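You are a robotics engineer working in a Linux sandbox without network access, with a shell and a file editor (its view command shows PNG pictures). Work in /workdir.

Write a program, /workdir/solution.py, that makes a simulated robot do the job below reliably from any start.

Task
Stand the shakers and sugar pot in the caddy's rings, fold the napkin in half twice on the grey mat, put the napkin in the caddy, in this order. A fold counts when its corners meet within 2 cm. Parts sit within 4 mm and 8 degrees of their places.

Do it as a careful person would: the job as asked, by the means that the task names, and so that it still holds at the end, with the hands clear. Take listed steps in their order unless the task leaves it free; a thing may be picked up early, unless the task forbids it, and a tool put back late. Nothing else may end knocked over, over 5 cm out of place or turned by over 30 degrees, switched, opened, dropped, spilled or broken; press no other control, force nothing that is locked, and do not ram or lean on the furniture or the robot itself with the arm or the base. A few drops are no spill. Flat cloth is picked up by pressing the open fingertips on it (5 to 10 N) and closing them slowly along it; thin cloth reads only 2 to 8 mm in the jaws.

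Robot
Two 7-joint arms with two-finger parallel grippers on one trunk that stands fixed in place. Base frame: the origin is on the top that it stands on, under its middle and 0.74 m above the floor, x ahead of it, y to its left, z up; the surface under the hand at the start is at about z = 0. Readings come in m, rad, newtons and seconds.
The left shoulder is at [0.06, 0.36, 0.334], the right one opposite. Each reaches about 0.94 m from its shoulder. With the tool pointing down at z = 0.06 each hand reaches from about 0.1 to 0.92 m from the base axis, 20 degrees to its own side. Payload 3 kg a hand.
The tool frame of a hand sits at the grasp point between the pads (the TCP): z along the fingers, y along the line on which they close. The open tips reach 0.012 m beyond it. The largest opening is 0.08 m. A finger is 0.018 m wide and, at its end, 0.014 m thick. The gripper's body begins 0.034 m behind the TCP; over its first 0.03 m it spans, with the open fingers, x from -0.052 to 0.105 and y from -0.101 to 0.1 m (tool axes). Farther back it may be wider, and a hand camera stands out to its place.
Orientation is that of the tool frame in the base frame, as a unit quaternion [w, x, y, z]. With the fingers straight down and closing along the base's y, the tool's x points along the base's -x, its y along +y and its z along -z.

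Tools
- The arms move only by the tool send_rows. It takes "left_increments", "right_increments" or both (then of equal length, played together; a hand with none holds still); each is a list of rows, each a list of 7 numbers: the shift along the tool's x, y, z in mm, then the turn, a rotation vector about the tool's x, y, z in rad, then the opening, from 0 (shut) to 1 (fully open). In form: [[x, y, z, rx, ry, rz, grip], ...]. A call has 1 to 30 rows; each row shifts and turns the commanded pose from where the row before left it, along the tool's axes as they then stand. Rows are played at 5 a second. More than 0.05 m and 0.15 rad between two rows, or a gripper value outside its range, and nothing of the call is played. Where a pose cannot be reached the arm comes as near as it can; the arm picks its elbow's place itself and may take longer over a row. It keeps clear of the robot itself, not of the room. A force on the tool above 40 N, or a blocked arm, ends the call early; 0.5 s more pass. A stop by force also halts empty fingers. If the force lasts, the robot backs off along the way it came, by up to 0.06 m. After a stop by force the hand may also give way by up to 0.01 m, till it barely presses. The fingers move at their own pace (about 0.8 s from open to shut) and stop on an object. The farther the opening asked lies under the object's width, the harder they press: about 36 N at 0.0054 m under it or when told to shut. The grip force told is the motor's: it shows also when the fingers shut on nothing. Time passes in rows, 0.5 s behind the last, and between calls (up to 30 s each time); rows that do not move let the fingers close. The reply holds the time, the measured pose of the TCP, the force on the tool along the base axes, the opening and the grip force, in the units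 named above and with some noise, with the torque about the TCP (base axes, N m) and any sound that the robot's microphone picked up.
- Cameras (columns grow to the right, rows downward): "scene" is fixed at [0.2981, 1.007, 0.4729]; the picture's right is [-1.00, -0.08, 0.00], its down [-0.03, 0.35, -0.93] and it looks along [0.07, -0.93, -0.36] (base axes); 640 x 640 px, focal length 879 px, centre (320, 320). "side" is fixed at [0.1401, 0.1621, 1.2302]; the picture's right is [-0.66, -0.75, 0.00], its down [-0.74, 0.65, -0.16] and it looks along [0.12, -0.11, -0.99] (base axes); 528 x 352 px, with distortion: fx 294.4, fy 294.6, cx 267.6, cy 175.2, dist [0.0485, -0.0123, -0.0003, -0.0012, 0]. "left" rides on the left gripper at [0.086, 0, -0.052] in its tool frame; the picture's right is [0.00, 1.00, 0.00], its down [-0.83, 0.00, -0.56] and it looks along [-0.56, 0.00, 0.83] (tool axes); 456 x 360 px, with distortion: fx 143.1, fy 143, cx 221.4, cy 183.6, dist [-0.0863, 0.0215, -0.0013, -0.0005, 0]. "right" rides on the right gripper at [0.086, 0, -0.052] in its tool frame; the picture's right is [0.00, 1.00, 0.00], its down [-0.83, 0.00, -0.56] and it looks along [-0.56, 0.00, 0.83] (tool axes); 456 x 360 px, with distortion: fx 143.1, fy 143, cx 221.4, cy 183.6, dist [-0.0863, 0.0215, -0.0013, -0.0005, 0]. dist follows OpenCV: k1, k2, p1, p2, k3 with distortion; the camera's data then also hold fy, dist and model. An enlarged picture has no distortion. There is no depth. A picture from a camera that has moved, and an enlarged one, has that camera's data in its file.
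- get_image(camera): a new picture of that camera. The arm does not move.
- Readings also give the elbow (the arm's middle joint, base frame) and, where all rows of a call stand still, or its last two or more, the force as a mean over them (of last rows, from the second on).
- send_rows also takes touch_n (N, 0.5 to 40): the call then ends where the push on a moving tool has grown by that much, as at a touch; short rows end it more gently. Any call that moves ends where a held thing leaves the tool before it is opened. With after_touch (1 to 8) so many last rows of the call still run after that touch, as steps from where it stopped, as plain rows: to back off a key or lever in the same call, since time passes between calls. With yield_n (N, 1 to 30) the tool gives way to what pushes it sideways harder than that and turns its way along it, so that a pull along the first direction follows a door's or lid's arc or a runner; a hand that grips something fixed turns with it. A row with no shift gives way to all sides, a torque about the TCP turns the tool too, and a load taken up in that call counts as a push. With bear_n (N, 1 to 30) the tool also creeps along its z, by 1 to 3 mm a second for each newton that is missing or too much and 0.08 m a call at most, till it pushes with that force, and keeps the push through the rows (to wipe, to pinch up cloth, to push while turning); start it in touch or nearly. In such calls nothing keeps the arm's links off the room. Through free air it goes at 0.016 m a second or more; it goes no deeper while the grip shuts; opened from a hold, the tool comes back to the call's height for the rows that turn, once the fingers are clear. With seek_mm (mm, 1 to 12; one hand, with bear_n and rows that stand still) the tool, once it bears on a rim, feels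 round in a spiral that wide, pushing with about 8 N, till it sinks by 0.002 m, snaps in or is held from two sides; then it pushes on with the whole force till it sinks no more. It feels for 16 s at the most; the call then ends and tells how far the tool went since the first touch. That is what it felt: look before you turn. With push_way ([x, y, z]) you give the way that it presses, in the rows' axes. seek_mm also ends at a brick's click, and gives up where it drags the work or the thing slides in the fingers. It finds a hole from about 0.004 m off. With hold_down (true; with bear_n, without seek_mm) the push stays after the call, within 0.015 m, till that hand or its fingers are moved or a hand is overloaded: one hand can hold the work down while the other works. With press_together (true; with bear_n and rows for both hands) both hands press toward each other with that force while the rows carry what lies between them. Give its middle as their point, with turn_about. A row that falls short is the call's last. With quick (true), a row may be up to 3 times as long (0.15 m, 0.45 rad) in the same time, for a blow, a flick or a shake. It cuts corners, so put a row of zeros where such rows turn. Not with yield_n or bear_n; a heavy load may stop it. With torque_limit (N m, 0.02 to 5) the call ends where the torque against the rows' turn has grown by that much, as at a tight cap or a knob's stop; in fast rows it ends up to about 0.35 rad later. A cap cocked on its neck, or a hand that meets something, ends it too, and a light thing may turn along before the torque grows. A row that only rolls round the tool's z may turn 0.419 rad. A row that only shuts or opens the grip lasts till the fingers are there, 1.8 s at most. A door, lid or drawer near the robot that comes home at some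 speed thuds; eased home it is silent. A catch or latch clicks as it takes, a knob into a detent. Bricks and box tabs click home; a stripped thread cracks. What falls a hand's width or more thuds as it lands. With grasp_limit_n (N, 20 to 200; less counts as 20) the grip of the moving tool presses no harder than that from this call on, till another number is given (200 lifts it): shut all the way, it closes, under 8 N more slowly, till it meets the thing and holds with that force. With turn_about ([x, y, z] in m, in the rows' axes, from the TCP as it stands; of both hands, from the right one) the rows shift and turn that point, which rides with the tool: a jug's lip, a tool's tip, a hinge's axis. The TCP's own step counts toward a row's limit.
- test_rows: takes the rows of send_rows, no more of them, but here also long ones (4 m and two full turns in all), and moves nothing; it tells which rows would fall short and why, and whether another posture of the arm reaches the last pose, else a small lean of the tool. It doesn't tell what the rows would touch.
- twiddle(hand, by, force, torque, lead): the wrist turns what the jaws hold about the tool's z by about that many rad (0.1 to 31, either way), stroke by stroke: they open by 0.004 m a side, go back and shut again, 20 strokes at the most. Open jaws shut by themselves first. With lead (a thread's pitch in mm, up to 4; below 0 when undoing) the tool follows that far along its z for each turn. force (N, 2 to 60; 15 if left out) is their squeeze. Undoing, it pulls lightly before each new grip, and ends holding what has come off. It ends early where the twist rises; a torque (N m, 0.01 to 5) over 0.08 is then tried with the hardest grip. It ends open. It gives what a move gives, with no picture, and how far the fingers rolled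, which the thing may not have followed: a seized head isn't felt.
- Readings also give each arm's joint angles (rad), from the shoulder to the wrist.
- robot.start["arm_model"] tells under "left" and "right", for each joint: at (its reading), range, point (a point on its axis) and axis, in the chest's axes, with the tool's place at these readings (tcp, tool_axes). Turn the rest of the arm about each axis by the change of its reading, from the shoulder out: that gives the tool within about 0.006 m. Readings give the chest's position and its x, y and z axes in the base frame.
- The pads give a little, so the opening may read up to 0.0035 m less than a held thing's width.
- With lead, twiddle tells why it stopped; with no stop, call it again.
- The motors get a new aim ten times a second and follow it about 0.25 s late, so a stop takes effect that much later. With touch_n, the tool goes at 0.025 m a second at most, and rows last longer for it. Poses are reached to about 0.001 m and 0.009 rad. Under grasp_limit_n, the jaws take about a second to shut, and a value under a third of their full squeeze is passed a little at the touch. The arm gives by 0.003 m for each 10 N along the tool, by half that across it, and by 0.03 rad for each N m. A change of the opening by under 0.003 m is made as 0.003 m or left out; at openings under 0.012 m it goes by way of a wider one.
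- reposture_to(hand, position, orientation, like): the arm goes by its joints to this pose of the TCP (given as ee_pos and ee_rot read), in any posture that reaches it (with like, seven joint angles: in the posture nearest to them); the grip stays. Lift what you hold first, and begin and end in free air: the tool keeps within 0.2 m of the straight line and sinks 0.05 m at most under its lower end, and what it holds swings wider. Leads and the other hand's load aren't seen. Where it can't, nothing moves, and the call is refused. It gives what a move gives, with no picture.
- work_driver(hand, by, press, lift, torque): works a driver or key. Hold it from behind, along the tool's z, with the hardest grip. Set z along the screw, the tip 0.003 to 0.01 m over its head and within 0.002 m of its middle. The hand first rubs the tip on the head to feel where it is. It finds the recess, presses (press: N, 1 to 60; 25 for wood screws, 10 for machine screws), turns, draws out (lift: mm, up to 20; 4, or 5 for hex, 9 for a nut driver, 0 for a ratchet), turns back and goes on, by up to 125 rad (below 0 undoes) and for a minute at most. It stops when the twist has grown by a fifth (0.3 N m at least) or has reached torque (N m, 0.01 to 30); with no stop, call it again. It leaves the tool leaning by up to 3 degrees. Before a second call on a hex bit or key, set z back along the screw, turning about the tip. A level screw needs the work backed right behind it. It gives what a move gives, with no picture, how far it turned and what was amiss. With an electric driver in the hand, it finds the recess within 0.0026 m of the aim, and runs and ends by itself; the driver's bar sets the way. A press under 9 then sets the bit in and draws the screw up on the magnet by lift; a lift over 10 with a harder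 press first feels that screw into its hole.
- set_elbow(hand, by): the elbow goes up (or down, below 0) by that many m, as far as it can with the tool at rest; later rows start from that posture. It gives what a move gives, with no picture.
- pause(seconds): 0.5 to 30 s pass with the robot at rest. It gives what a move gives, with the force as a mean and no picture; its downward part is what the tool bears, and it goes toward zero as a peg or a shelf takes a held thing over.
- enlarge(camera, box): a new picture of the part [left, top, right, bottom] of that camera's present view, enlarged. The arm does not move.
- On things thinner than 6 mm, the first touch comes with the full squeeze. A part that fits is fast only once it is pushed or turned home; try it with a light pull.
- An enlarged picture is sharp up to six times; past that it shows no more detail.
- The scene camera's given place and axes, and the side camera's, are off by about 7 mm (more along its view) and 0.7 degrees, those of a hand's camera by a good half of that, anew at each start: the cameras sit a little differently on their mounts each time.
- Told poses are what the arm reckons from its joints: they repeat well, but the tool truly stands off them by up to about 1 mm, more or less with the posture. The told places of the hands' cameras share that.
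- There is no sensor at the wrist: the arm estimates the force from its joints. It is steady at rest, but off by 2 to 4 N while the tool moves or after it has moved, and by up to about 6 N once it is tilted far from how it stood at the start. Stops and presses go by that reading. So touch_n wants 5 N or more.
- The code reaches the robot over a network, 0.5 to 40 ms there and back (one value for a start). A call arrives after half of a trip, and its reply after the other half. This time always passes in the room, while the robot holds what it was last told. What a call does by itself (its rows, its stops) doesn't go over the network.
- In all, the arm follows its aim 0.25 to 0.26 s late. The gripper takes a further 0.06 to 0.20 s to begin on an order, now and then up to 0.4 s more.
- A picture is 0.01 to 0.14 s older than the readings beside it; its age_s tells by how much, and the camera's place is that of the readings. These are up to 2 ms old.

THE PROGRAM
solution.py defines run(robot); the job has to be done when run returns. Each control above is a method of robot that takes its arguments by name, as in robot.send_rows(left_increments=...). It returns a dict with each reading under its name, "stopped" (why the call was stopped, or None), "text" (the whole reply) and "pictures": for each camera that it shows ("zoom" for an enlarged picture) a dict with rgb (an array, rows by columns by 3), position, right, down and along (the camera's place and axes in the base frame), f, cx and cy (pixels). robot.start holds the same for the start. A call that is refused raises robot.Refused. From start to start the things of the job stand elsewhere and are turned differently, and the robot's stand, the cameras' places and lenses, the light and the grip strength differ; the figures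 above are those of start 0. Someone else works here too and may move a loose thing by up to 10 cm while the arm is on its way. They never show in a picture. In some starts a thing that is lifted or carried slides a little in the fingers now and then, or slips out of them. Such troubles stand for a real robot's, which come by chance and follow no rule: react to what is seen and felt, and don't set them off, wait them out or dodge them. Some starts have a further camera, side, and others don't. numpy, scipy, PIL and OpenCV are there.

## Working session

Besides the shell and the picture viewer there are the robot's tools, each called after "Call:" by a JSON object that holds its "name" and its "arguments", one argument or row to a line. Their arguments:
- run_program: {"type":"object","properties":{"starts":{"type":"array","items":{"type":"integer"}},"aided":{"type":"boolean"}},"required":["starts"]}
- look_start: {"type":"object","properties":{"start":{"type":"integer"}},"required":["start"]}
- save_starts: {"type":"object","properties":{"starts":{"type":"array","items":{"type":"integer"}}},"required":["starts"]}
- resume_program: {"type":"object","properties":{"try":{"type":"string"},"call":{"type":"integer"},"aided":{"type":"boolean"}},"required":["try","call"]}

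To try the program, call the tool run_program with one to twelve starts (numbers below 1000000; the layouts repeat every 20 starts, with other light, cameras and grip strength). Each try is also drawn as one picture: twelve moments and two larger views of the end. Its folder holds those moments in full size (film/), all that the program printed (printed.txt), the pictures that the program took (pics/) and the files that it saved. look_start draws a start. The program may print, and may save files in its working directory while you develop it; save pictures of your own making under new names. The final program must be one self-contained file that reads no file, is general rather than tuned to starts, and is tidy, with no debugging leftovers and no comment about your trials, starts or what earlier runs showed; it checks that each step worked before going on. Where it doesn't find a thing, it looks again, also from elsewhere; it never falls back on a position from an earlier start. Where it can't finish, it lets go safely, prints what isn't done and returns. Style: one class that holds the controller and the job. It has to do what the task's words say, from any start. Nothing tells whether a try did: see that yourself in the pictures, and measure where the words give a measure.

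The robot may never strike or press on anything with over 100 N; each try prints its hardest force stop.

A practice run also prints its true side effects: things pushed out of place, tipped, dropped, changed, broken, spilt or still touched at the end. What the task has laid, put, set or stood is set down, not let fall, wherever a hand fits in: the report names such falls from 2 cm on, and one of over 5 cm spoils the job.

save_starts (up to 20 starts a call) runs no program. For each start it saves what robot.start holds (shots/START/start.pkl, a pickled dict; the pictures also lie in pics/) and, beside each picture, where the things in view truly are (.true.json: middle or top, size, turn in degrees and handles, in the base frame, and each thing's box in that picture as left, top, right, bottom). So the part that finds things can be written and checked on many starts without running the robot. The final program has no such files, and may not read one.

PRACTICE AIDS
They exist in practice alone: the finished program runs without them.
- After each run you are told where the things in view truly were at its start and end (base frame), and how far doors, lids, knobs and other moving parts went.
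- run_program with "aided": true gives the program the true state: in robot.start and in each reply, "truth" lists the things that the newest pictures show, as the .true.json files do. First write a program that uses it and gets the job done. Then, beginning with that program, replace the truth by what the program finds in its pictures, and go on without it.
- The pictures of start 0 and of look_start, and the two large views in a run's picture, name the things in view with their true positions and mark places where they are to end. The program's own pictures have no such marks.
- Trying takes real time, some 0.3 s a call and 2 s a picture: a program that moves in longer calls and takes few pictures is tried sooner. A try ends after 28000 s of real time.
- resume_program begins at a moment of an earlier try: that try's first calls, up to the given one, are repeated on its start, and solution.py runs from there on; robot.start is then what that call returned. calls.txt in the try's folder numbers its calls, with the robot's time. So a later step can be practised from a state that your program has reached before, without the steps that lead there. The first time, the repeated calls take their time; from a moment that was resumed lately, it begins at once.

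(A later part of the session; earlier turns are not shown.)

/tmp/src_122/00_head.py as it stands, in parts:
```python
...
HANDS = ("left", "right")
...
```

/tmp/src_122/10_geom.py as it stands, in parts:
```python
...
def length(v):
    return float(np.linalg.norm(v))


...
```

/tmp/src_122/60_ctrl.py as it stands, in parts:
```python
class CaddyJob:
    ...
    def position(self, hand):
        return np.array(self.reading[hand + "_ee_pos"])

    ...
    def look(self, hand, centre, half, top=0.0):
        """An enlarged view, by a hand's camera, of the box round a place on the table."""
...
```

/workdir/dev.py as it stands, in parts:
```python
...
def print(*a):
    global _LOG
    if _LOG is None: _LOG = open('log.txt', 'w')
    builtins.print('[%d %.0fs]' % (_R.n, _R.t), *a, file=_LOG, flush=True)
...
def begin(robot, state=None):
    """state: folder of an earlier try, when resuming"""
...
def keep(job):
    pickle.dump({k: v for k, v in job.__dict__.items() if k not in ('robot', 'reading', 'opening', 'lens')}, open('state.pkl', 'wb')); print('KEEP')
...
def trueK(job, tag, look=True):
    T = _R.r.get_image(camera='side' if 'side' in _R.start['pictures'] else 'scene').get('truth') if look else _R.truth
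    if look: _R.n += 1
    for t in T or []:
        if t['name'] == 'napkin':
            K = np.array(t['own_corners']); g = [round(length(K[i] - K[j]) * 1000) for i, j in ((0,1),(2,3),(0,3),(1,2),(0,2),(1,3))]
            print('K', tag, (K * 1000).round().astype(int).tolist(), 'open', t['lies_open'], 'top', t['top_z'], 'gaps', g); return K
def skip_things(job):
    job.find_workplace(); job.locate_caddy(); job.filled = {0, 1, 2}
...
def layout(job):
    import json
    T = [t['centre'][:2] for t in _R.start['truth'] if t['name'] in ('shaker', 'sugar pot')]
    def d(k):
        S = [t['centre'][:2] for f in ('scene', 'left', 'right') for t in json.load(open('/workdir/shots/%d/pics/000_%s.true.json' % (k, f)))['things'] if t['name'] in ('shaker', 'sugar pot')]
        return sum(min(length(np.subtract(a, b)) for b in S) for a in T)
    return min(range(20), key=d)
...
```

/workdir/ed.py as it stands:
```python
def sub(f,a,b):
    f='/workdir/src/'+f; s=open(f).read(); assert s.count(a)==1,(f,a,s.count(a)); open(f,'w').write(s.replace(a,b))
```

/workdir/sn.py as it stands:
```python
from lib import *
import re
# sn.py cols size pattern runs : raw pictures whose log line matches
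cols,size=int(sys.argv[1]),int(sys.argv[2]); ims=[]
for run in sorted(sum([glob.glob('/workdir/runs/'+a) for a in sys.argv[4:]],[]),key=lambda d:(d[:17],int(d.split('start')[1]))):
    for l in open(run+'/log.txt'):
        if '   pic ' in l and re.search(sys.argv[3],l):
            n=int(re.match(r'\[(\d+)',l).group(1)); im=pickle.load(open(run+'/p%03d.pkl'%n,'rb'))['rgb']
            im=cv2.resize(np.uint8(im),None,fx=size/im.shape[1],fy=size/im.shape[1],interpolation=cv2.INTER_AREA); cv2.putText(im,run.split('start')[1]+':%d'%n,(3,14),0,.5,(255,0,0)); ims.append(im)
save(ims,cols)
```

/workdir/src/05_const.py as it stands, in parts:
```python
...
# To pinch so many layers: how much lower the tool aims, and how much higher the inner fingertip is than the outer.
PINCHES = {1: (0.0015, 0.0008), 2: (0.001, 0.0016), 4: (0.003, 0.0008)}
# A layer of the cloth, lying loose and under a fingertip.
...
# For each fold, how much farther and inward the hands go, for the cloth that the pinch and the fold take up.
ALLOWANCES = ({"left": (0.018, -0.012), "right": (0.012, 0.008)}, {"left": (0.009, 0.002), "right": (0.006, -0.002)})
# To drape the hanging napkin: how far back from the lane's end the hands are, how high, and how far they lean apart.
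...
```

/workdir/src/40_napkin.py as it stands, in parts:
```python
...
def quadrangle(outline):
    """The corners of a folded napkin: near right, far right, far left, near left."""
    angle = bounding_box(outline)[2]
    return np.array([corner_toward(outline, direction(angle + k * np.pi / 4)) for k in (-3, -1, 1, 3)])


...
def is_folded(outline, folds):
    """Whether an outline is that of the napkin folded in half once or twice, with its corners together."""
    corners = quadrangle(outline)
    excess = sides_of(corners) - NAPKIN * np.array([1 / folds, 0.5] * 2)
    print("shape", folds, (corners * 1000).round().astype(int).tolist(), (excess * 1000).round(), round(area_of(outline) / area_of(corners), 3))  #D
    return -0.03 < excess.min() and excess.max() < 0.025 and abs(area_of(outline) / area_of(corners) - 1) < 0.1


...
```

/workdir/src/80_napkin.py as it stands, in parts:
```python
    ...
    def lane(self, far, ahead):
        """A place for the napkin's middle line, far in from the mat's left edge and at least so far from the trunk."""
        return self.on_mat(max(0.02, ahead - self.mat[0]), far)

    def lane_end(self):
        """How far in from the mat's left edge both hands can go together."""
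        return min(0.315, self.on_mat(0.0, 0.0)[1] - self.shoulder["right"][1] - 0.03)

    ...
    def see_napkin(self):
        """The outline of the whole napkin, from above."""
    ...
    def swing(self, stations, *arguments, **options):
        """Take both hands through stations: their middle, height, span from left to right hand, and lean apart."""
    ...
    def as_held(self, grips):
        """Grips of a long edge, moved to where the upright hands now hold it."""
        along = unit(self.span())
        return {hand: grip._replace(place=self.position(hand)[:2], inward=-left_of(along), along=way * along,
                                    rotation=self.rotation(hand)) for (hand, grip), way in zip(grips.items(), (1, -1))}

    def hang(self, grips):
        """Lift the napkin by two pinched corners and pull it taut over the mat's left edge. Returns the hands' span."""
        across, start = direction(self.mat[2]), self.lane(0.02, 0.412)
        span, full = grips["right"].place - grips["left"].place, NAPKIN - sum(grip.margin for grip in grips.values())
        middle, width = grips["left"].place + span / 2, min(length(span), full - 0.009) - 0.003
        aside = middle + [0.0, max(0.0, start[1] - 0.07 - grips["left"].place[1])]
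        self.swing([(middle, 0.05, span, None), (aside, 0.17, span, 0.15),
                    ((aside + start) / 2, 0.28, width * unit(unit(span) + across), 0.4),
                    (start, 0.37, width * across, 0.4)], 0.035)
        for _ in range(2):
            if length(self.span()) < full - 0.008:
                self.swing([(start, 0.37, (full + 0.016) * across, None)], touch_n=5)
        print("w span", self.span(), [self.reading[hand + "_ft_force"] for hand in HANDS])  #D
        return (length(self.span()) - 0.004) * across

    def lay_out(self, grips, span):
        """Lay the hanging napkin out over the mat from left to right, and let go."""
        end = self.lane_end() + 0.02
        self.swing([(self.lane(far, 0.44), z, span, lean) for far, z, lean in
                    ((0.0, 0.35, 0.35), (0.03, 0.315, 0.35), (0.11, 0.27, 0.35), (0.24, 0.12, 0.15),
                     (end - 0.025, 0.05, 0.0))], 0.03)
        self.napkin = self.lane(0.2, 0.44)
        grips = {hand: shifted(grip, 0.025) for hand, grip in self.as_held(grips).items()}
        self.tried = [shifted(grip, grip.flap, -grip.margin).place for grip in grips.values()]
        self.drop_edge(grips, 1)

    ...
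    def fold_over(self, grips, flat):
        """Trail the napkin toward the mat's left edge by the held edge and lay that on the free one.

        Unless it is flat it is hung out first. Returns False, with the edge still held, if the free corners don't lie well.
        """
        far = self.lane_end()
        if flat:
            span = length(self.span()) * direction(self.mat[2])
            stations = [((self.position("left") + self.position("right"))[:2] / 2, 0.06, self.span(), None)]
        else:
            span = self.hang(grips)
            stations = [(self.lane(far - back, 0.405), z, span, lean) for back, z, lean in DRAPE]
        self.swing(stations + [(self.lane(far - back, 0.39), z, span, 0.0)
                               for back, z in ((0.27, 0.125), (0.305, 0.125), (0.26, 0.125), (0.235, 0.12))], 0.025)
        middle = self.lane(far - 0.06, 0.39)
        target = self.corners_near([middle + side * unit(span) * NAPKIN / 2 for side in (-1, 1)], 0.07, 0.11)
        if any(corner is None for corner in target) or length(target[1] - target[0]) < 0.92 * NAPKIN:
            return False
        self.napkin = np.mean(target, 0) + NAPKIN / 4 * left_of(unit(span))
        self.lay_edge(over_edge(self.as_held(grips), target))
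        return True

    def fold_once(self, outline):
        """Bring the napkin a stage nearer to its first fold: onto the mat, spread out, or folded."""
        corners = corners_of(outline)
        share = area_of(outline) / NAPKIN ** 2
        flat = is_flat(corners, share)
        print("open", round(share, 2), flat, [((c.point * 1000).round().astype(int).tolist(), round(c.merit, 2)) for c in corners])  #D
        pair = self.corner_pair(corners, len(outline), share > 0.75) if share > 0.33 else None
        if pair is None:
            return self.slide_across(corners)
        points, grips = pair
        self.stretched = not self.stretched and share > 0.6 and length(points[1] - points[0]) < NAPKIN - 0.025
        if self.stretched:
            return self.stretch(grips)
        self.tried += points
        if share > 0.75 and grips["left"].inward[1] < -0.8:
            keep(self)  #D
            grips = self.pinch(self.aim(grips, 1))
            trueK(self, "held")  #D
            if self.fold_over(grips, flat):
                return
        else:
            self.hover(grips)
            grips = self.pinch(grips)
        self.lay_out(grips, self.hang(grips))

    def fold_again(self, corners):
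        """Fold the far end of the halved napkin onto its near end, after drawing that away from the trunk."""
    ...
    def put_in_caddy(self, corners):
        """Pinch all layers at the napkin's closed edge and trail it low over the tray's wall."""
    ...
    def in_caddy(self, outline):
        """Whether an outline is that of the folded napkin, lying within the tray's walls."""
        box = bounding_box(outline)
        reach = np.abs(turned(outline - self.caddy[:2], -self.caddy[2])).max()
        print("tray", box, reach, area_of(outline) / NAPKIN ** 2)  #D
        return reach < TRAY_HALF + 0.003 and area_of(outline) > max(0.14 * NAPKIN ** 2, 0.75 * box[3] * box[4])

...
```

View /workdir/v/m.png

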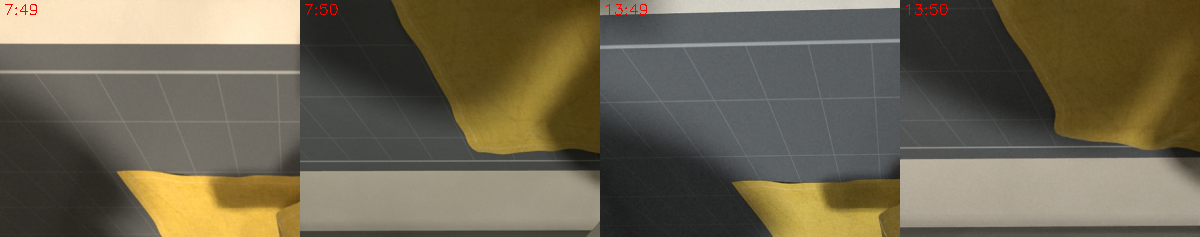

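```bash
cd /workdir
python3 - <<'EOF'
from ed import sub
sub('80_napkin.py','''            span = self.hang(grips)
            stations''','''            span = self.hang(grips)
            trueK(self, "hung")  #D
            stations''')
sub('80_napkin.py','''            if self.fold_over(grips, flat):
                return
''','''            if self.fold_over(grips, flat) or self.fold_over(self.as_held(grips), False):
                return
            grips = self.as_held(grips)
''')
sub('80_napkin.py','''        trueK(self, "held")  #D
        right = grips["right"]''','''        for h in HANDS: self.look(h, grips[h].place, 0.06)  #D
        trueK(self, "held", False)  #D
        right = grips["right"]''')
sub('80_napkin.py','''        end = self.lane_end() + 0.02
        self.swing([(self.lane(far, 0.44), z, span, lean)''','''        end, ahead = self.lane_end() + 0.02, 0.29 + length(span) / 2
        self.swing([(self.lane(far, ahead), z, span, lean)''')
sub('80_napkin.py','self.napkin = self.lane(0.2, 0.44)','self.napkin = self.lane(0.2, ahead)')
sub('05_const.py','2: (0.001, 0.0016)','2: (0.0014, 0.002)')
sub('05_const.py','{"left": (0.009, 0.002), "right": (0.006, -0.002)}','{"left": (0.009, 0.006), "right": (0.006, -0.006)}')
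EOF
cat > e.py <<'EOF'
def until(job, folds):
    for _ in range(7):
        job.last = o = job.see_napkin()
        if job.folds == folds: keep(job); return
        if job.folds: is_folded(o, 1); job.fold_again(quadrangle(o))
        else: job.fold_once(o)
V = [((.022, -.004), (.008, 0)), ((.024, .003), (.005, -.007))]
STARTS = [0, 2, 3, 4, 5, 6, 7, 8, 9, 10, 11, 13]
@guarded
def run(robot):
    job = begin(robot); v = V[STARTS.index(layout(job)) % len(V)]; print("VAR", v[0][1])
    ALLOWANCES[0].update(left=v[0], right=v[1])
    skip_things(job); until(job, 2); is_folded(job.last, 2); o = job.last
    job.put_in_caddy(quadrangle(o)); o = job.see_napkin(); job.in_caddy(o); keep(job)
EOF
sh mk.sh
```

```text
(no output)
```

```bash
cd /workdir; python3 - <<'EOF'
from ed import sub
sub('80_napkin.py','self.swing([(middle, 0.05, span, None), (aside','self.swing([(middle, max(0.05, self.position("left")[2]), span, None), (aside')
EOF
sh mk.sh
```

```text
(no output)
```

Call:
{"name": "run_program", "arguments": {
  "starts": [0,2,3,4,5,6,7,8,9,10,11,13],
  "aided": true
}}

```text
start 0: the program ran to its end; ended at 224 s after 107 calls; force stops 0; side effects: none; picture: runs/126_start0/film.png
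truly, at the start (base frame, m): shaker middle [0.137, 0.21, 0.037], turned 102.0 degrees; shaker middle [0.464, 0.287, 0.037], turned 108.0 degrees; sugar pot middle [0.249, 0.316, 0.037], turned 91.0 degrees; napkin middle [0.276, 0.108, 0.014], its own corners [[0.219, 0.187, 0.001], [0.19, 0.031, 0.001], [0.351, 0.022, 0.001], [0.353, 0.205, 0.001]], 30% lying open; grey mat top [0.4, -0.285, 0.0], turned 90.0 degrees; caddy top [0.575, 0.125, 0.005], turned 90.0 degrees; caddy middle [0.544, 0.125, 0.013], turned 90.0 degrees
truly, at the end (base frame, m): shaker middle [0.137, 0.21, 0.037], turned 102.0 degrees; shaker middle [0.464, 0.287, 0.037], turned 108.0 degrees; sugar pot middle [0.249, 0.316, 0.037], turned 91.0 degrees; napkin middle [0.559, 0.121, 0.01], its own corners [[0.486, 0.035, 0.006], [0.491, 0.036, 0.006], [0.48, 0.035, 0.015], [0.471, 0.051, 0.014]], 26% lying open; grey mat top [0.4, -0.285, 0.0], turned 90.0 degrees; caddy top [0.575, 0.125, 0.005], turned 90.0 degrees; caddy middle [0.544, 0.125, 0.013], turned 90.0 degrees

start 2: the program ran to its end; ended at 227 s after 109 calls; force stops 0; side effects: none; picture: runs/126_start2/film.png
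truly, at the start (base frame, m): shaker middle [0.093, 0.122, 0.037], turned 121.0 degrees; shaker middle [0.362, 0.236, 0.037], turned 91.0 degrees; sugar pot middle [0.284, 0.255, 0.037], turned 125.0 degrees; napkin middle [0.276, 0.108, 0.014], its own corners [[0.219, 0.187, 0.001], [0.19, 0.031, 0.001], [0.351, 0.022, 0.001], [0.353, 0.205, 0.001]], 30% lying open; grey mat top [0.4, -0.285, 0.0], turned 90.0 degrees; caddy top [0.575, 0.125, 0.005], turned 90.0 degrees; caddy middle [0.544, 0.125, 0.013], turned 90.0 degrees
truly, at the end (base frame, m): shaker middle [0.093, 0.122, 0.037], turned 121.0 degrees; shaker middle [0.362, 0.236, 0.037], turned 91.0 degrees; sugar pot middle [0.284, 0.255, 0.037], turned 125.0 degrees; napkin middle [0.556, 0.14, 0.013], its own corners [[0.463, 0.067, 0.017], [0.463, 0.087, 0.011], [0.595, 0.159, 0.013], [0.463, 0.081, 0.027]], 24% lying open; grey mat top [0.4, -0.285, 0.0], turned 90.0 degrees; caddy top [0.575, 0.125, 0.005], turned 90.0 degrees; caddy middle [0.544, 0.125, 0.013], turned 90.0 degrees

start 3: the program ran to its end; ended at 223 s after 108 calls; force stops 0; side effects: none; picture: runs/126_start3/film.png
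truly, at the start (base frame, m): shaker middle [0.132, 0.166, 0.037], turned 78.0 degrees; shaker middle [0.346, 0.255, 0.037], turned 122.0 degrees; sugar pot middle [0.369, 0.358, 0.037], turned 122.0 degrees; napkin middle [0.276, 0.108, 0.014], its own corners [[0.219, 0.187, 0.001], [0.19, 0.031, 0.001], [0.351, 0.022, 0.001], [0.353, 0.205, 0.001]], 30% lying open; grey mat top [0.4, -0.285, 0.0], turned 90.0 degrees; caddy top [0.575, 0.125, 0.005], turned 90.0 degrees; caddy middle [0.544, 0.125, 0.013], turned 90.0 degrees
truly, at the end (base frame, m): shaker middle [0.132, 0.166, 0.037], turned 78.0 degrees; shaker middle [0.346, 0.255, 0.037], turned 122.0 degrees; sugar pot middle [0.369, 0.358, 0.037], turned 122.0 degrees; napkin middle [0.565, 0.114, 0.012], its own corners [[0.502, 0.014, 0.014], [0.501, 0.019, 0.006], [0.496, 0.032, 0.017], [0.491, 0.03, 0.016]], 25% lying open; grey mat top [0.4, -0.285, 0.0], turned 90.0 degrees; caddy top [0.575, 0.125, 0.005], turned 90.0 degrees; caddy middle [0.544, 0.125, 0.013], turned 90.0 degrees

start 4: the program ran to its end; ended at 230 s after 109 calls; force stops 0; side effects: none; picture: runs/126_start4/film.png
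truly, at the start (base frame, m): shaker middle [0.144, 0.21, 0.037], turned 123.0 degrees; shaker middle [0.272, 0.238, 0.037], turned 83.0 degrees; sugar pot middle [0.324, 0.335, 0.037], turned 128.0 degrees; napkin middle [0.276, 0.108, 0.014], its own corners [[0.219, 0.187, 0.001], [0.19, 0.031, 0.001], [0.351, 0.022, 0.001], [0.353, 0.205, 0.001]], 30% lying open; grey mat top [0.4, -0.285, 0.0], turned 90.0 degrees; caddy top [0.575, 0.125, 0.005], turned 90.0 degrees; caddy middle [0.544, 0.125, 0.013], turned 90.0 degrees
truly, at the end (base frame, m): shaker middle [0.144, 0.21, 0.037], turned 123.0 degrees; shaker middle [0.272, 0.238, 0.037], turned 83.0 degrees; sugar pot middle [0.324, 0.335, 0.037], turned 128.0 degrees; napkin middle [0.571, 0.123, 0.012], its own corners [[0.482, 0.032, 0.006], [0.479, 0.055, 0.006], [0.636, 0.148, 0.018], [0.493, 0.037, 0.019]], 25% lying open; grey mat top [0.4, -0.285, 0.0], turned 90.0 degrees; caddy top [0.575, 0.125, 0.005], turned 90.0 degrees; caddy middle [0.544, 0.125, 0.013], turned 90.0 degrees

start 5: the program ran to its end; ended at 220 s after 108 calls; force stops 0; side effects: none; picture: runs/126_start5/film.png
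truly, at the start (base frame, m): shaker middle [0.239, 0.242, 0.037], turned 112.0 degrees; shaker middle [0.349, 0.246, 0.037], turned 105.0 degrees; sugar pot middle [0.331, 0.344, 0.037], turned 70.0 degrees; napkin middle [0.276, 0.108, 0.014], its own corners [[0.219, 0.187, 0.001], [0.19, 0.031, 0.001], [0.351, 0.022, 0.001], [0.353, 0.205, 0.001]], 30% lying open; grey mat top [0.4, -0.285, 0.0], turned 90.0 degrees; caddy top [0.575, 0.125, 0.005], turned 90.0 degrees; caddy middle [0.544, 0.125, 0.013], turned 90.0 degrees
truly, at the end (base frame, m): shaker middle [0.239, 0.242, 0.037], turned 112.0 degrees; shaker middle [0.349, 0.246, 0.037], turned 105.0 degrees; sugar pot middle [0.331, 0.344, 0.037], turned 70.0 degrees; napkin middle [0.561, 0.122, 0.012], its own corners [[0.494, 0.034, 0.007], [0.497, 0.039, 0.006], [0.493, 0.031, 0.014], [0.476, 0.058, 0.017]], 23% lying open; grey mat top [0.4, -0.285, 0.0], turned 90.0 degrees; caddy top [0.575, 0.125, 0.005], turned 90.0 degrees; caddy middle [0.544, 0.125, 0.013], turned 90.0 degrees

start 6: the program ran to its end; ended at 203 s after 100 calls; force stops 0; side effects: none; picture: runs/126_start6/film.png
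truly, at the start (base frame, m): shaker middle [0.125, 0.162, 0.037], turned 93.0 degrees; shaker middle [0.314, 0.233, 0.037], turned 103.0 degrees; sugar pot middle [0.402, 0.348, 0.037], turned 111.0 degrees; napkin middle [0.276, 0.108, 0.014], its own corners [[0.219, 0.187, 0.001], [0.19, 0.031, 0.001], [0.351, 0.022, 0.001], [0.353, 0.205, 0.001]], 30% lying open; grey mat top [0.4, -0.285, 0.0], turned 90.0 degrees; caddy top [0.575, 0.125, 0.005], turned 90.0 degrees; caddy middle [0.544, 0.125, 0.013], turned 90.0 degrees
truly, at the end (base frame, m): shaker middle [0.125, 0.162, 0.037], turned 93.0 degrees; shaker middle [0.314, 0.233, 0.037], turned 103.0 degrees; sugar pot middle [0.402, 0.348, 0.037], turned 111.0 degrees; napkin middle [0.57, 0.123, 0.01], its own corners [[0.518, 0.017, 0.01], [0.514, 0.019, 0.006], [0.524, 0.031, 0.016], [0.506, 0.032, 0.019]], 26% lying open; grey mat top [0.4, -0.285, 0.0], turned 90.0 degrees; caddy top [0.575, 0.125, 0.005], turned 90.0 degrees; caddy middle [0.544, 0.125, 0.013], turned 90.0 degrees

start 7: the program ran to its end; ended at 224 s after 107 calls; force stops 0; side effects: none; picture: runs/126_start7/film.png
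truly, at the start (base frame, m): shaker middle [0.125, 0.198, 0.037], turned 65.0 degrees; shaker middle [0.417, 0.291, 0.037], turned 123.0 degrees; sugar pot middle [0.284, 0.267, 0.037], turned 100.0 degrees; napkin middle [0.276, 0.108, 0.014], its own corners [[0.219, 0.187, 0.001], [0.19, 0.031, 0.001], [0.351, 0.022, 0.001], [0.353, 0.205, 0.001]], 30% lying open; grey mat top [0.4, -0.285, 0.0], turned 90.0 degrees; caddy top [0.575, 0.125, 0.005], turned 90.0 degrees; caddy middle [0.544, 0.125, 0.013], turned 90.0 degrees
truly, at the end (base frame, m): shaker middle [0.125, 0.198, 0.037], turned 65.0 degrees; shaker middle [0.417, 0.291, 0.037], turned 123.0 degrees; sugar pot middle [0.284, 0.267, 0.037], turned 100.0 degrees; napkin middle [0.567, 0.127, 0.01], its own corners [[0.515, 0.023, 0.009], [0.516, 0.025, 0.006], [0.522, 0.036, 0.019], [0.504, 0.037, 0.016]], 26% lying open; grey mat top [0.4, -0.285, 0.0], turned 90.0 degrees; caddy top [0.575, 0.125, 0.005], turned 90.0 degrees; caddy middle [0.544, 0.125, 0.013], turned 90.0 degrees

start 8: the program ran to its end; ended at 227 s after 108 calls; force stops 0; side effects: none; picture: runs/126_start8/film.png
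truly, at the start (base frame, m): shaker middle [0.129, 0.158, 0.037], turned 82.0 degrees; shaker middle [0.294, 0.255, 0.037], turned 126.0 degrees; sugar pot middle [0.411, 0.356, 0.037], turned 107.0 degrees; napkin middle [0.276, 0.108, 0.014], its own corners [[0.219, 0.187, 0.001], [0.19, 0.031, 0.001], [0.351, 0.022, 0.001], [0.353, 0.205, 0.001]], 30% lying open; grey mat top [0.4, -0.285, 0.0], turned 90.0 degrees; caddy top [0.575, 0.125, 0.005], turned 90.0 degrees; caddy middle [0.544, 0.125, 0.013], turned 90.0 degrees
truly, at the end (base frame, m): shaker middle [0.129, 0.158, 0.037], turned 82.0 degrees; shaker middle [0.294, 0.255, 0.037], turned 126.0 degrees; sugar pot middle [0.411, 0.356, 0.037], turned 107.0 degrees; napkin middle [0.565, 0.121, 0.013], its own corners [[0.488, 0.038, 0.008], [0.511, 0.036, 0.011], [0.505, 0.029, 0.016], [0.474, 0.054, 0.01]], 25% lying open; grey mat top [0.4, -0.285, 0.0], turned 90.0 degrees; caddy top [0.575, 0.125, 0.005], turned 90.0 degrees; caddy middle [0.544, 0.125, 0.013], turned 90.0 degrees

start 9: the program ran to its end; ended at 229 s after 109 calls; force stops 0; side effects: none; picture: runs/126_start9/film.png
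truly, at the start (base frame, m): shaker middle [0.17, 0.244, 0.037], turned 77.0 degrees; shaker middle [0.234, 0.257, 0.037], turned 87.0 degrees; sugar pot middle [0.266, 0.326, 0.037], turned 115.0 degrees; napkin middle [0.276, 0.108, 0.014], its own corners [[0.219, 0.187, 0.001], [0.19, 0.031, 0.001], [0.351, 0.022, 0.001], [0.353, 0.205, 0.001]], 30% lying open; grey mat top [0.4, -0.285, 0.0], turned 90.0 degrees; caddy top [0.575, 0.125, 0.005], turned 90.0 degrees; caddy middle [0.544, 0.125, 0.013], turned 90.0 degrees
truly, at the end (base frame, m): shaker middle [0.17, 0.244, 0.037], turned 77.0 degrees; shaker middle [0.234, 0.257, 0.037], turned 87.0 degrees; sugar pot middle [0.266, 0.326, 0.037], turned 115.0 degrees; napkin middle [0.559, 0.124, 0.01], its own corners [[0.488, 0.048, 0.006], [0.499, 0.034, 0.006], [0.478, 0.041, 0.013], [0.464, 0.056, 0.015]], 27% lying open; grey mat top [0.4, -0.285, 0.0], turned 90.0 degrees; caddy top [0.575, 0.125, 0.005], turned 90.0 degrees; caddy middle [0.544, 0.125, 0.013], turned 90.0 degrees

start 10: the program ran to its end; ended at 225 s after 109 calls; force stops 0; side effects: none; picture: runs/126_start10/film.png
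truly, at the start (base frame, m): shaker middle [0.123, 0.161, 0.037], turned 78.0 degrees; shaker middle [0.363, 0.246, 0.037], turned 99.0 degrees; sugar pot middle [0.377, 0.341, 0.037], turned 104.0 degrees; napkin middle [0.276, 0.108, 0.014], its own corners [[0.219, 0.187, 0.001], [0.19, 0.031, 0.001], [0.351, 0.022, 0.001], [0.353, 0.205, 0.001]], 30% lying open; grey mat top [0.4, -0.285, 0.0], turned 90.0 degrees; caddy top [0.575, 0.125, 0.005], turned 90.0 degrees; caddy middle [0.544, 0.125, 0.013], turned 90.0 degrees
truly, at the end (base frame, m): shaker middle [0.123, 0.161, 0.037], turned 78.0 degrees; shaker middle [0.363, 0.246, 0.037], turned 99.0 degrees; sugar pot middle [0.377, 0.341, 0.037], turned 104.0 degrees; napkin middle [0.562, 0.124, 0.011], its own corners [[0.496, 0.032, 0.007], [0.498, 0.025, 0.006], [0.492, 0.051, 0.01], [0.477, 0.056, 0.006]], 26% lying open; grey mat top [0.4, -0.285, 0.0], turned 90.0 degrees; caddy top [0.575, 0.125, 0.005], turned 90.0 degrees; caddy middle [0.544, 0.125, 0.013], turned 90.0 degrees

start 11: the program ran to its end; ended at 226 s after 108 calls; force stops 0; side effects: none; picture: runs/126_start11/film.png
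truly, at the start (base frame, m): shaker middle [0.244, 0.311, 0.037], turned 69.0 degrees; shaker middle [0.311, 0.247, 0.037], turned 105.0 degrees; sugar pot middle [0.321, 0.332, 0.037], turned 118.0 degrees; napkin middle [0.276, 0.108, 0.014], its own corners [[0.219, 0.187, 0.001], [0.19, 0.031, 0.001], [0.351, 0.022, 0.001], [0.353, 0.205, 0.001]], 30% lying open; grey mat top [0.4, -0.285, 0.0], turned 90.0 degrees; caddy top [0.575, 0.125, 0.005], turned 90.0 degrees; caddy middle [0.544, 0.125, 0.013], turned 90.0 degrees
truly, at the end (base frame, m): shaker middle [0.244, 0.311, 0.037], turned 69.0 degrees; shaker middle [0.311, 0.247, 0.037], turned 105.0 degrees; sugar pot middle [0.321, 0.332, 0.037], turned 118.0 degrees; napkin middle [0.561, 0.133, 0.011], its own corners [[0.484, 0.046, 0.007], [0.488, 0.052, 0.006], [0.482, 0.055, 0.018], [0.478, 0.056, 0.015]], 24% lying open; grey mat top [0.4, -0.285, 0.0], turned 90.0 degrees; caddy top [0.575, 0.125, 0.005], turned 90.0 degrees; caddy middle [0.544, 0.125, 0.013], turned 90.0 degrees

start 13: the program ran to its end; ended at 222 s after 107 calls; force stops 0; side effects: none; picture: runs/126_start13/film.png
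truly, at the start (base frame, m): shaker middle [0.132, 0.218, 0.037], turned 95.0 degrees; shaker middle [0.311, 0.205, 0.037], turned 75.0 degrees; sugar pot middle [0.24, 0.234, 0.037], turned 127.0 degrees; napkin middle [0.226, 0.058, 0.014], its own corners [[0.169, 0.137, 0.001], [0.14, -0.019, 0.001], [0.301, -0.028, 0.001], [0.303, 0.155, 0.001]], 30% lying open; grey mat top [0.35, -0.335, 0.0], turned 90.0 degrees; caddy top [0.525, 0.075, 0.005], turned 90.0 degrees; caddy middle [0.494, 0.075, 0.013], turned 90.0 degrees
truly, at the end (base frame, m): shaker middle [0.132, 0.218, 0.037], turned 95.0 degrees; shaker middle [0.311, 0.205, 0.037], turned 75.0 degrees; sugar pot middle [0.24, 0.234, 0.037], turned 127.0 degrees; napkin middle [0.516, 0.074, 0.01], its own corners [[0.459, -0.028, 0.01], [0.454, -0.021, 0.006], [0.461, -0.016, 0.016], [0.449, -0.015, 0.006]], 25% lying open; grey mat top [0.35, -0.335, 0.0], turned 90.0 degrees; caddy top [0.525, 0.075, 0.005], turned 90.0 degrees; caddy middle [0.494, 0.075, 0.013], turned 90.0 degrees
```

```bash
cd /workdir; python3 st.py 126 | cut -d'|' -f1; python3 s12.py 126; python3 s14.py 126 | tail -3; grep -a "K hung" runs/126_*/log.txt | sed 's/open.*gaps//' | cut -c10-150
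```

```text
0 - 04: n3 F1(0 -8 9)(-3 13 7) 
2 03: n3 F1(9 -25 4)(7 12 -1) 
3 - 04: n3 F1(1 -14 6)(-4 9 9) 
4 03: n3 F1(9 -21 7)(5 17 8) 
5 - 04: n3 F1(0 -14 7)(-3 12 5) 
6 03: n2 F1(8 -21 6)(1 13 7) 
7 - 04: n3 F1(-1 -14 6)(-4 8 7) 
8 03: n3 F1(7 -16 6)(3 18 7) 
9 - 04: n3 F1(-1 -10 8)(-4 13 7) 
10 03: n3 F1(6 -16 7)(2 18 7) 
11 - 04: n3 F1(-3 -8 10)(-5 6 1) 
13 03: n3 F1(7 -22 8)(1 10 6) 
0 - 04: n3 F1 12,15 |(1 -10 0)(-13 7 11)(-8 -8 10) 24 w32 |(-5 -1 0)(-20 15 8)(-11 -1 9) 26
2 03: n3 F1 26,13 |(10 -26 0)(1 -16 11)(121 101 4) 168 w27 |(0 -20 6)(0 -6 16)(132 72 2) 160
3 - 04: n3 F1 15,13 |(1 -15 0)(-3 -6 11)(5 -12 13) 18 w89 |(1 -5 8)(-10 11 10)(-5 13 11) 19
4 03: n3 F1 23,19 |(10 -24 0)(15 -14 11)(128 140 13) 202 w31 |(3 -23 0)(14 -18 13)(157 93 12) 193
5 - 04: n3 F1 15,13 |(1 -19 0)(-17 10 12)(-1 -16 6) 36 w28 |(-3 -5 1)(-21 19 11)(-4 -8 8) 32
6 03: n2 F1 23,14 |(2 -23 0)(-4 -10 13)(8 -21 9) 24 w25 |(4 -2 4)(-8 13 13)(10 12 10) 21
7 - 04: n3 F1 15,11 |(-1 -14 0)(-6 -6 12)(5 -9 13) 16 w31 |(-1 -2 3)(-12 12 10)(6 11 13) 19
8 03: n3 F1 18,19 |(7 -17 0)(-4 1 12)(27 -19 2) 38 w36 |(-23 2 -3)(-37 18 -1)(-6 -7 5) 41
9 - 04: n3 F1 12,15 |(0 -15 0)(-18 -9 13)(-1 -21 10) 23 w30 |(-11 14 0)(-35 22 9)(-21 7 7) 42
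10 03: n3 F1 18,19 T |(7 -19 0)(-5 2 0)(16 -20 0) 30 w26 |(-2 7 1)(-21 31 0)(-6 26 4) 37 T1  stopped in row 2 (right hand): the held thing left the tool
11 - 04: n3 F1 13,7 |(-4 -10 0)(-8 -3 11)(-1 -5 14) 15 w36 |(-4 -6 1)(-10 4 9)(-6 3 12) 14
13 03: n3 F1 24,11 |(6 -24 2)(-7 -14 0)(0 -15 9) 24 w27 |(5 -7 4)(-5 6 0)(7 5 10) 16
        C-aim     D-aim     Amid-P    Bmid-P   dA laid   dA end    C-P       D-P       C-A       D-A
mean   ( -2  15) (  0   3) ( -2  10) (  1  -5) ( -5   0) (  3   1) (-12   9) (  1  -3) ( -8  -3) (  5 -15)
std    (  1   4) (  2   1) (  3   5) (  2   1) (  7   2) (  1   2) ( 10   7) ( 12   6) (  5   7) ( 10   6)
start0/log.txt:[47 84s] K hung [[252, -30, 354], [274, -50, 52], [555, -26, 45], [586, -15, 362]]  [303, 319, 334, 282, 433, 441]
start10/log.txt:[47 82s] K hung [[254, -28, 355], [276, -46, 52], [565, -25, 47], [584, -18, 367]]  [304, 321, 330, 290, 438, 441]
start11/log.txt:[47 86s] K hung [[250, -28, 355], [276, -43, 51], [561, -11, 47], [585, -17, 365]]  [305, 319, 335, 287, 438, 441]
start13/log.txt:[47 85s] K hung [[246, -79, 354], [265, -101, 53], [565, -89, 49], [576, -66, 368]]  [302, 320, 331, 300, 441, 444]
start2/log.txt:[47 84s] K hung [[253, -25, 361], [276, -45, 52], [559, -16, 46], [583, -13, 366]]  [310, 321, 330, 285, 439, 440]
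start3/log.txt:[48 84s] K hung [[253, -24, 358], [276, -47, 51], [563, 0, 48], [581, -13, 365]]  [309, 318, 328, 291, 439, 439]
start4/log.txt:[47 84s] K hung [[252, -26, 355], [276, -41, 52], [559, -15, 46], [585, -16, 364]]  [304, 319, 333, 284, 436, 440]
start5/log.txt:[48 84s] K hung [[251, -28, 355], [276, -47, 52], [561, -14, 48], [583, -14, 361]]  [305, 314, 332, 287, 437, 437]
start6/log.txt:[39 65s] K hung [[252, -28, 356], [274, -43, 53], [550, -33, 46], [584, -15, 361]]  [304, 317, 332, 276, 430, 438]
start7/log.txt:[47 84s] K hung [[253, -26, 358], [277, -53, 50], [556, -16, 46], [587, -19, 365]]  [310, 321, 334, 281, 435, 443]
start8/log.txt:[47 83s] K hung [[250, -27, 355], [283, -38, 50], [553, -20, 46], [586, -18, 363]]  [307, 319, 336, 271, 433, 436]
start9/log.txt:[47 85s] K hung [[252, -30, 353], [278, -48, 49], [557, -9, 47], [584, -17, 366]]  [306, 320, 333, 282, 433, 442]
```

```bash
cd /workdir; python3 sn.py 4 330 'right fold_again look$' 126_start0 126_start2 126_start4 126_start8; for s in 0 2 4 8 10; do grep -a -A8 "K aimed" runs/126_start$s/log.txt | grep -a "K \|press\|w pinch\|tcp\|w aim" | tail -6 | sed 's/np.float64//g; s/open.*//; s/array//g' | cut -d']' -f2- | tr '\n' ' ' | sed -E 's/([0-9]\.[0-9]{4})[0-9]+/\1/g' | cut -c1-420; echo; done
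```

```text
 K aimed [[268, -295, 10], [268, -287, 1], [599, -287, 1], [596, -274, 8]]   w aim [ 606. -122.] [ 599. -289.]  press [((0.0157), 6.7, 0.487), ((0.0155), 8.6, 0.347)]  w pinch [0.0034, 0.0032]  tcp [[0.5691, -0.1439, 0.0266], [0.5646, -0.2571, 0.0257]]  K held [[268, -295, 10], [268, -286, 1], [563, -286, 12], [565, -273, 15]]  

 K aimed [[278, -297, 5], [269, -272, 1], [600, -284, 10], [607, -272, 9]]   w aim [ 614. -121.] [ 608. -288.]  press [((0.0151), 3.6, 0.489), ((0.016), 6.5, 0.367)]  w pinch [0.0027, 0.0024]  tcp [[0.5779, -0.1421, 0.0271], [0.573, -0.2552, 0.0271]]  K held [[279, -297, 5], [269, -272, 1], [589, -278, 11], [572, -270, 17]]  

 K aimed [[277, -302, 8], [268, -281, 1], [599, -286, 1], [604, -269, 9]]   w aim [ 609. -120.] [ 604. -289.]  press [((0.0156), 5.5, 0.469), ((0.0157), 7.5, 0.368)]  w pinch [0.002, 0.002]  tcp [[0.5728, -0.1419, 0.0267], [0.5684, -0.2586, 0.0263]]  K held [[277, -302, 8], [268, -281, 1], [595, -276, 6], [568, -267, 14]]  

 K aimed [[272, -287, 7], [265, -271, 1], [595, -285, 2], [598, -267, 9]]   w aim [ 608. -121.] [ 598. -288.]  press [((0.0161), 5.0, 0.496), ((0.0154), 7.4, 0.335)]  w pinch [0.0018, 0.0021]  tcp [[0.5718, -0.1421, 0.0283], [0.5638, -0.2545, 0.0271]]  K held [[272, -287, 7], [265, -271, 1], [565, -271, 22], [563, -260, 15]]  

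 w aim [ 609. -116.] [ 602. -285.]  press [((0.016), 4.2, 0.511), ((0.016), 7.7, 0.349)]  w pinch [0.0023, 0.0]  tcp [[0.5728, -0.1373, 0.0267], [0.5675, -0.2527, 0.0262]]  press [((0.0153), 3.3, 0.323)]  w pinch [0.0023] 
```

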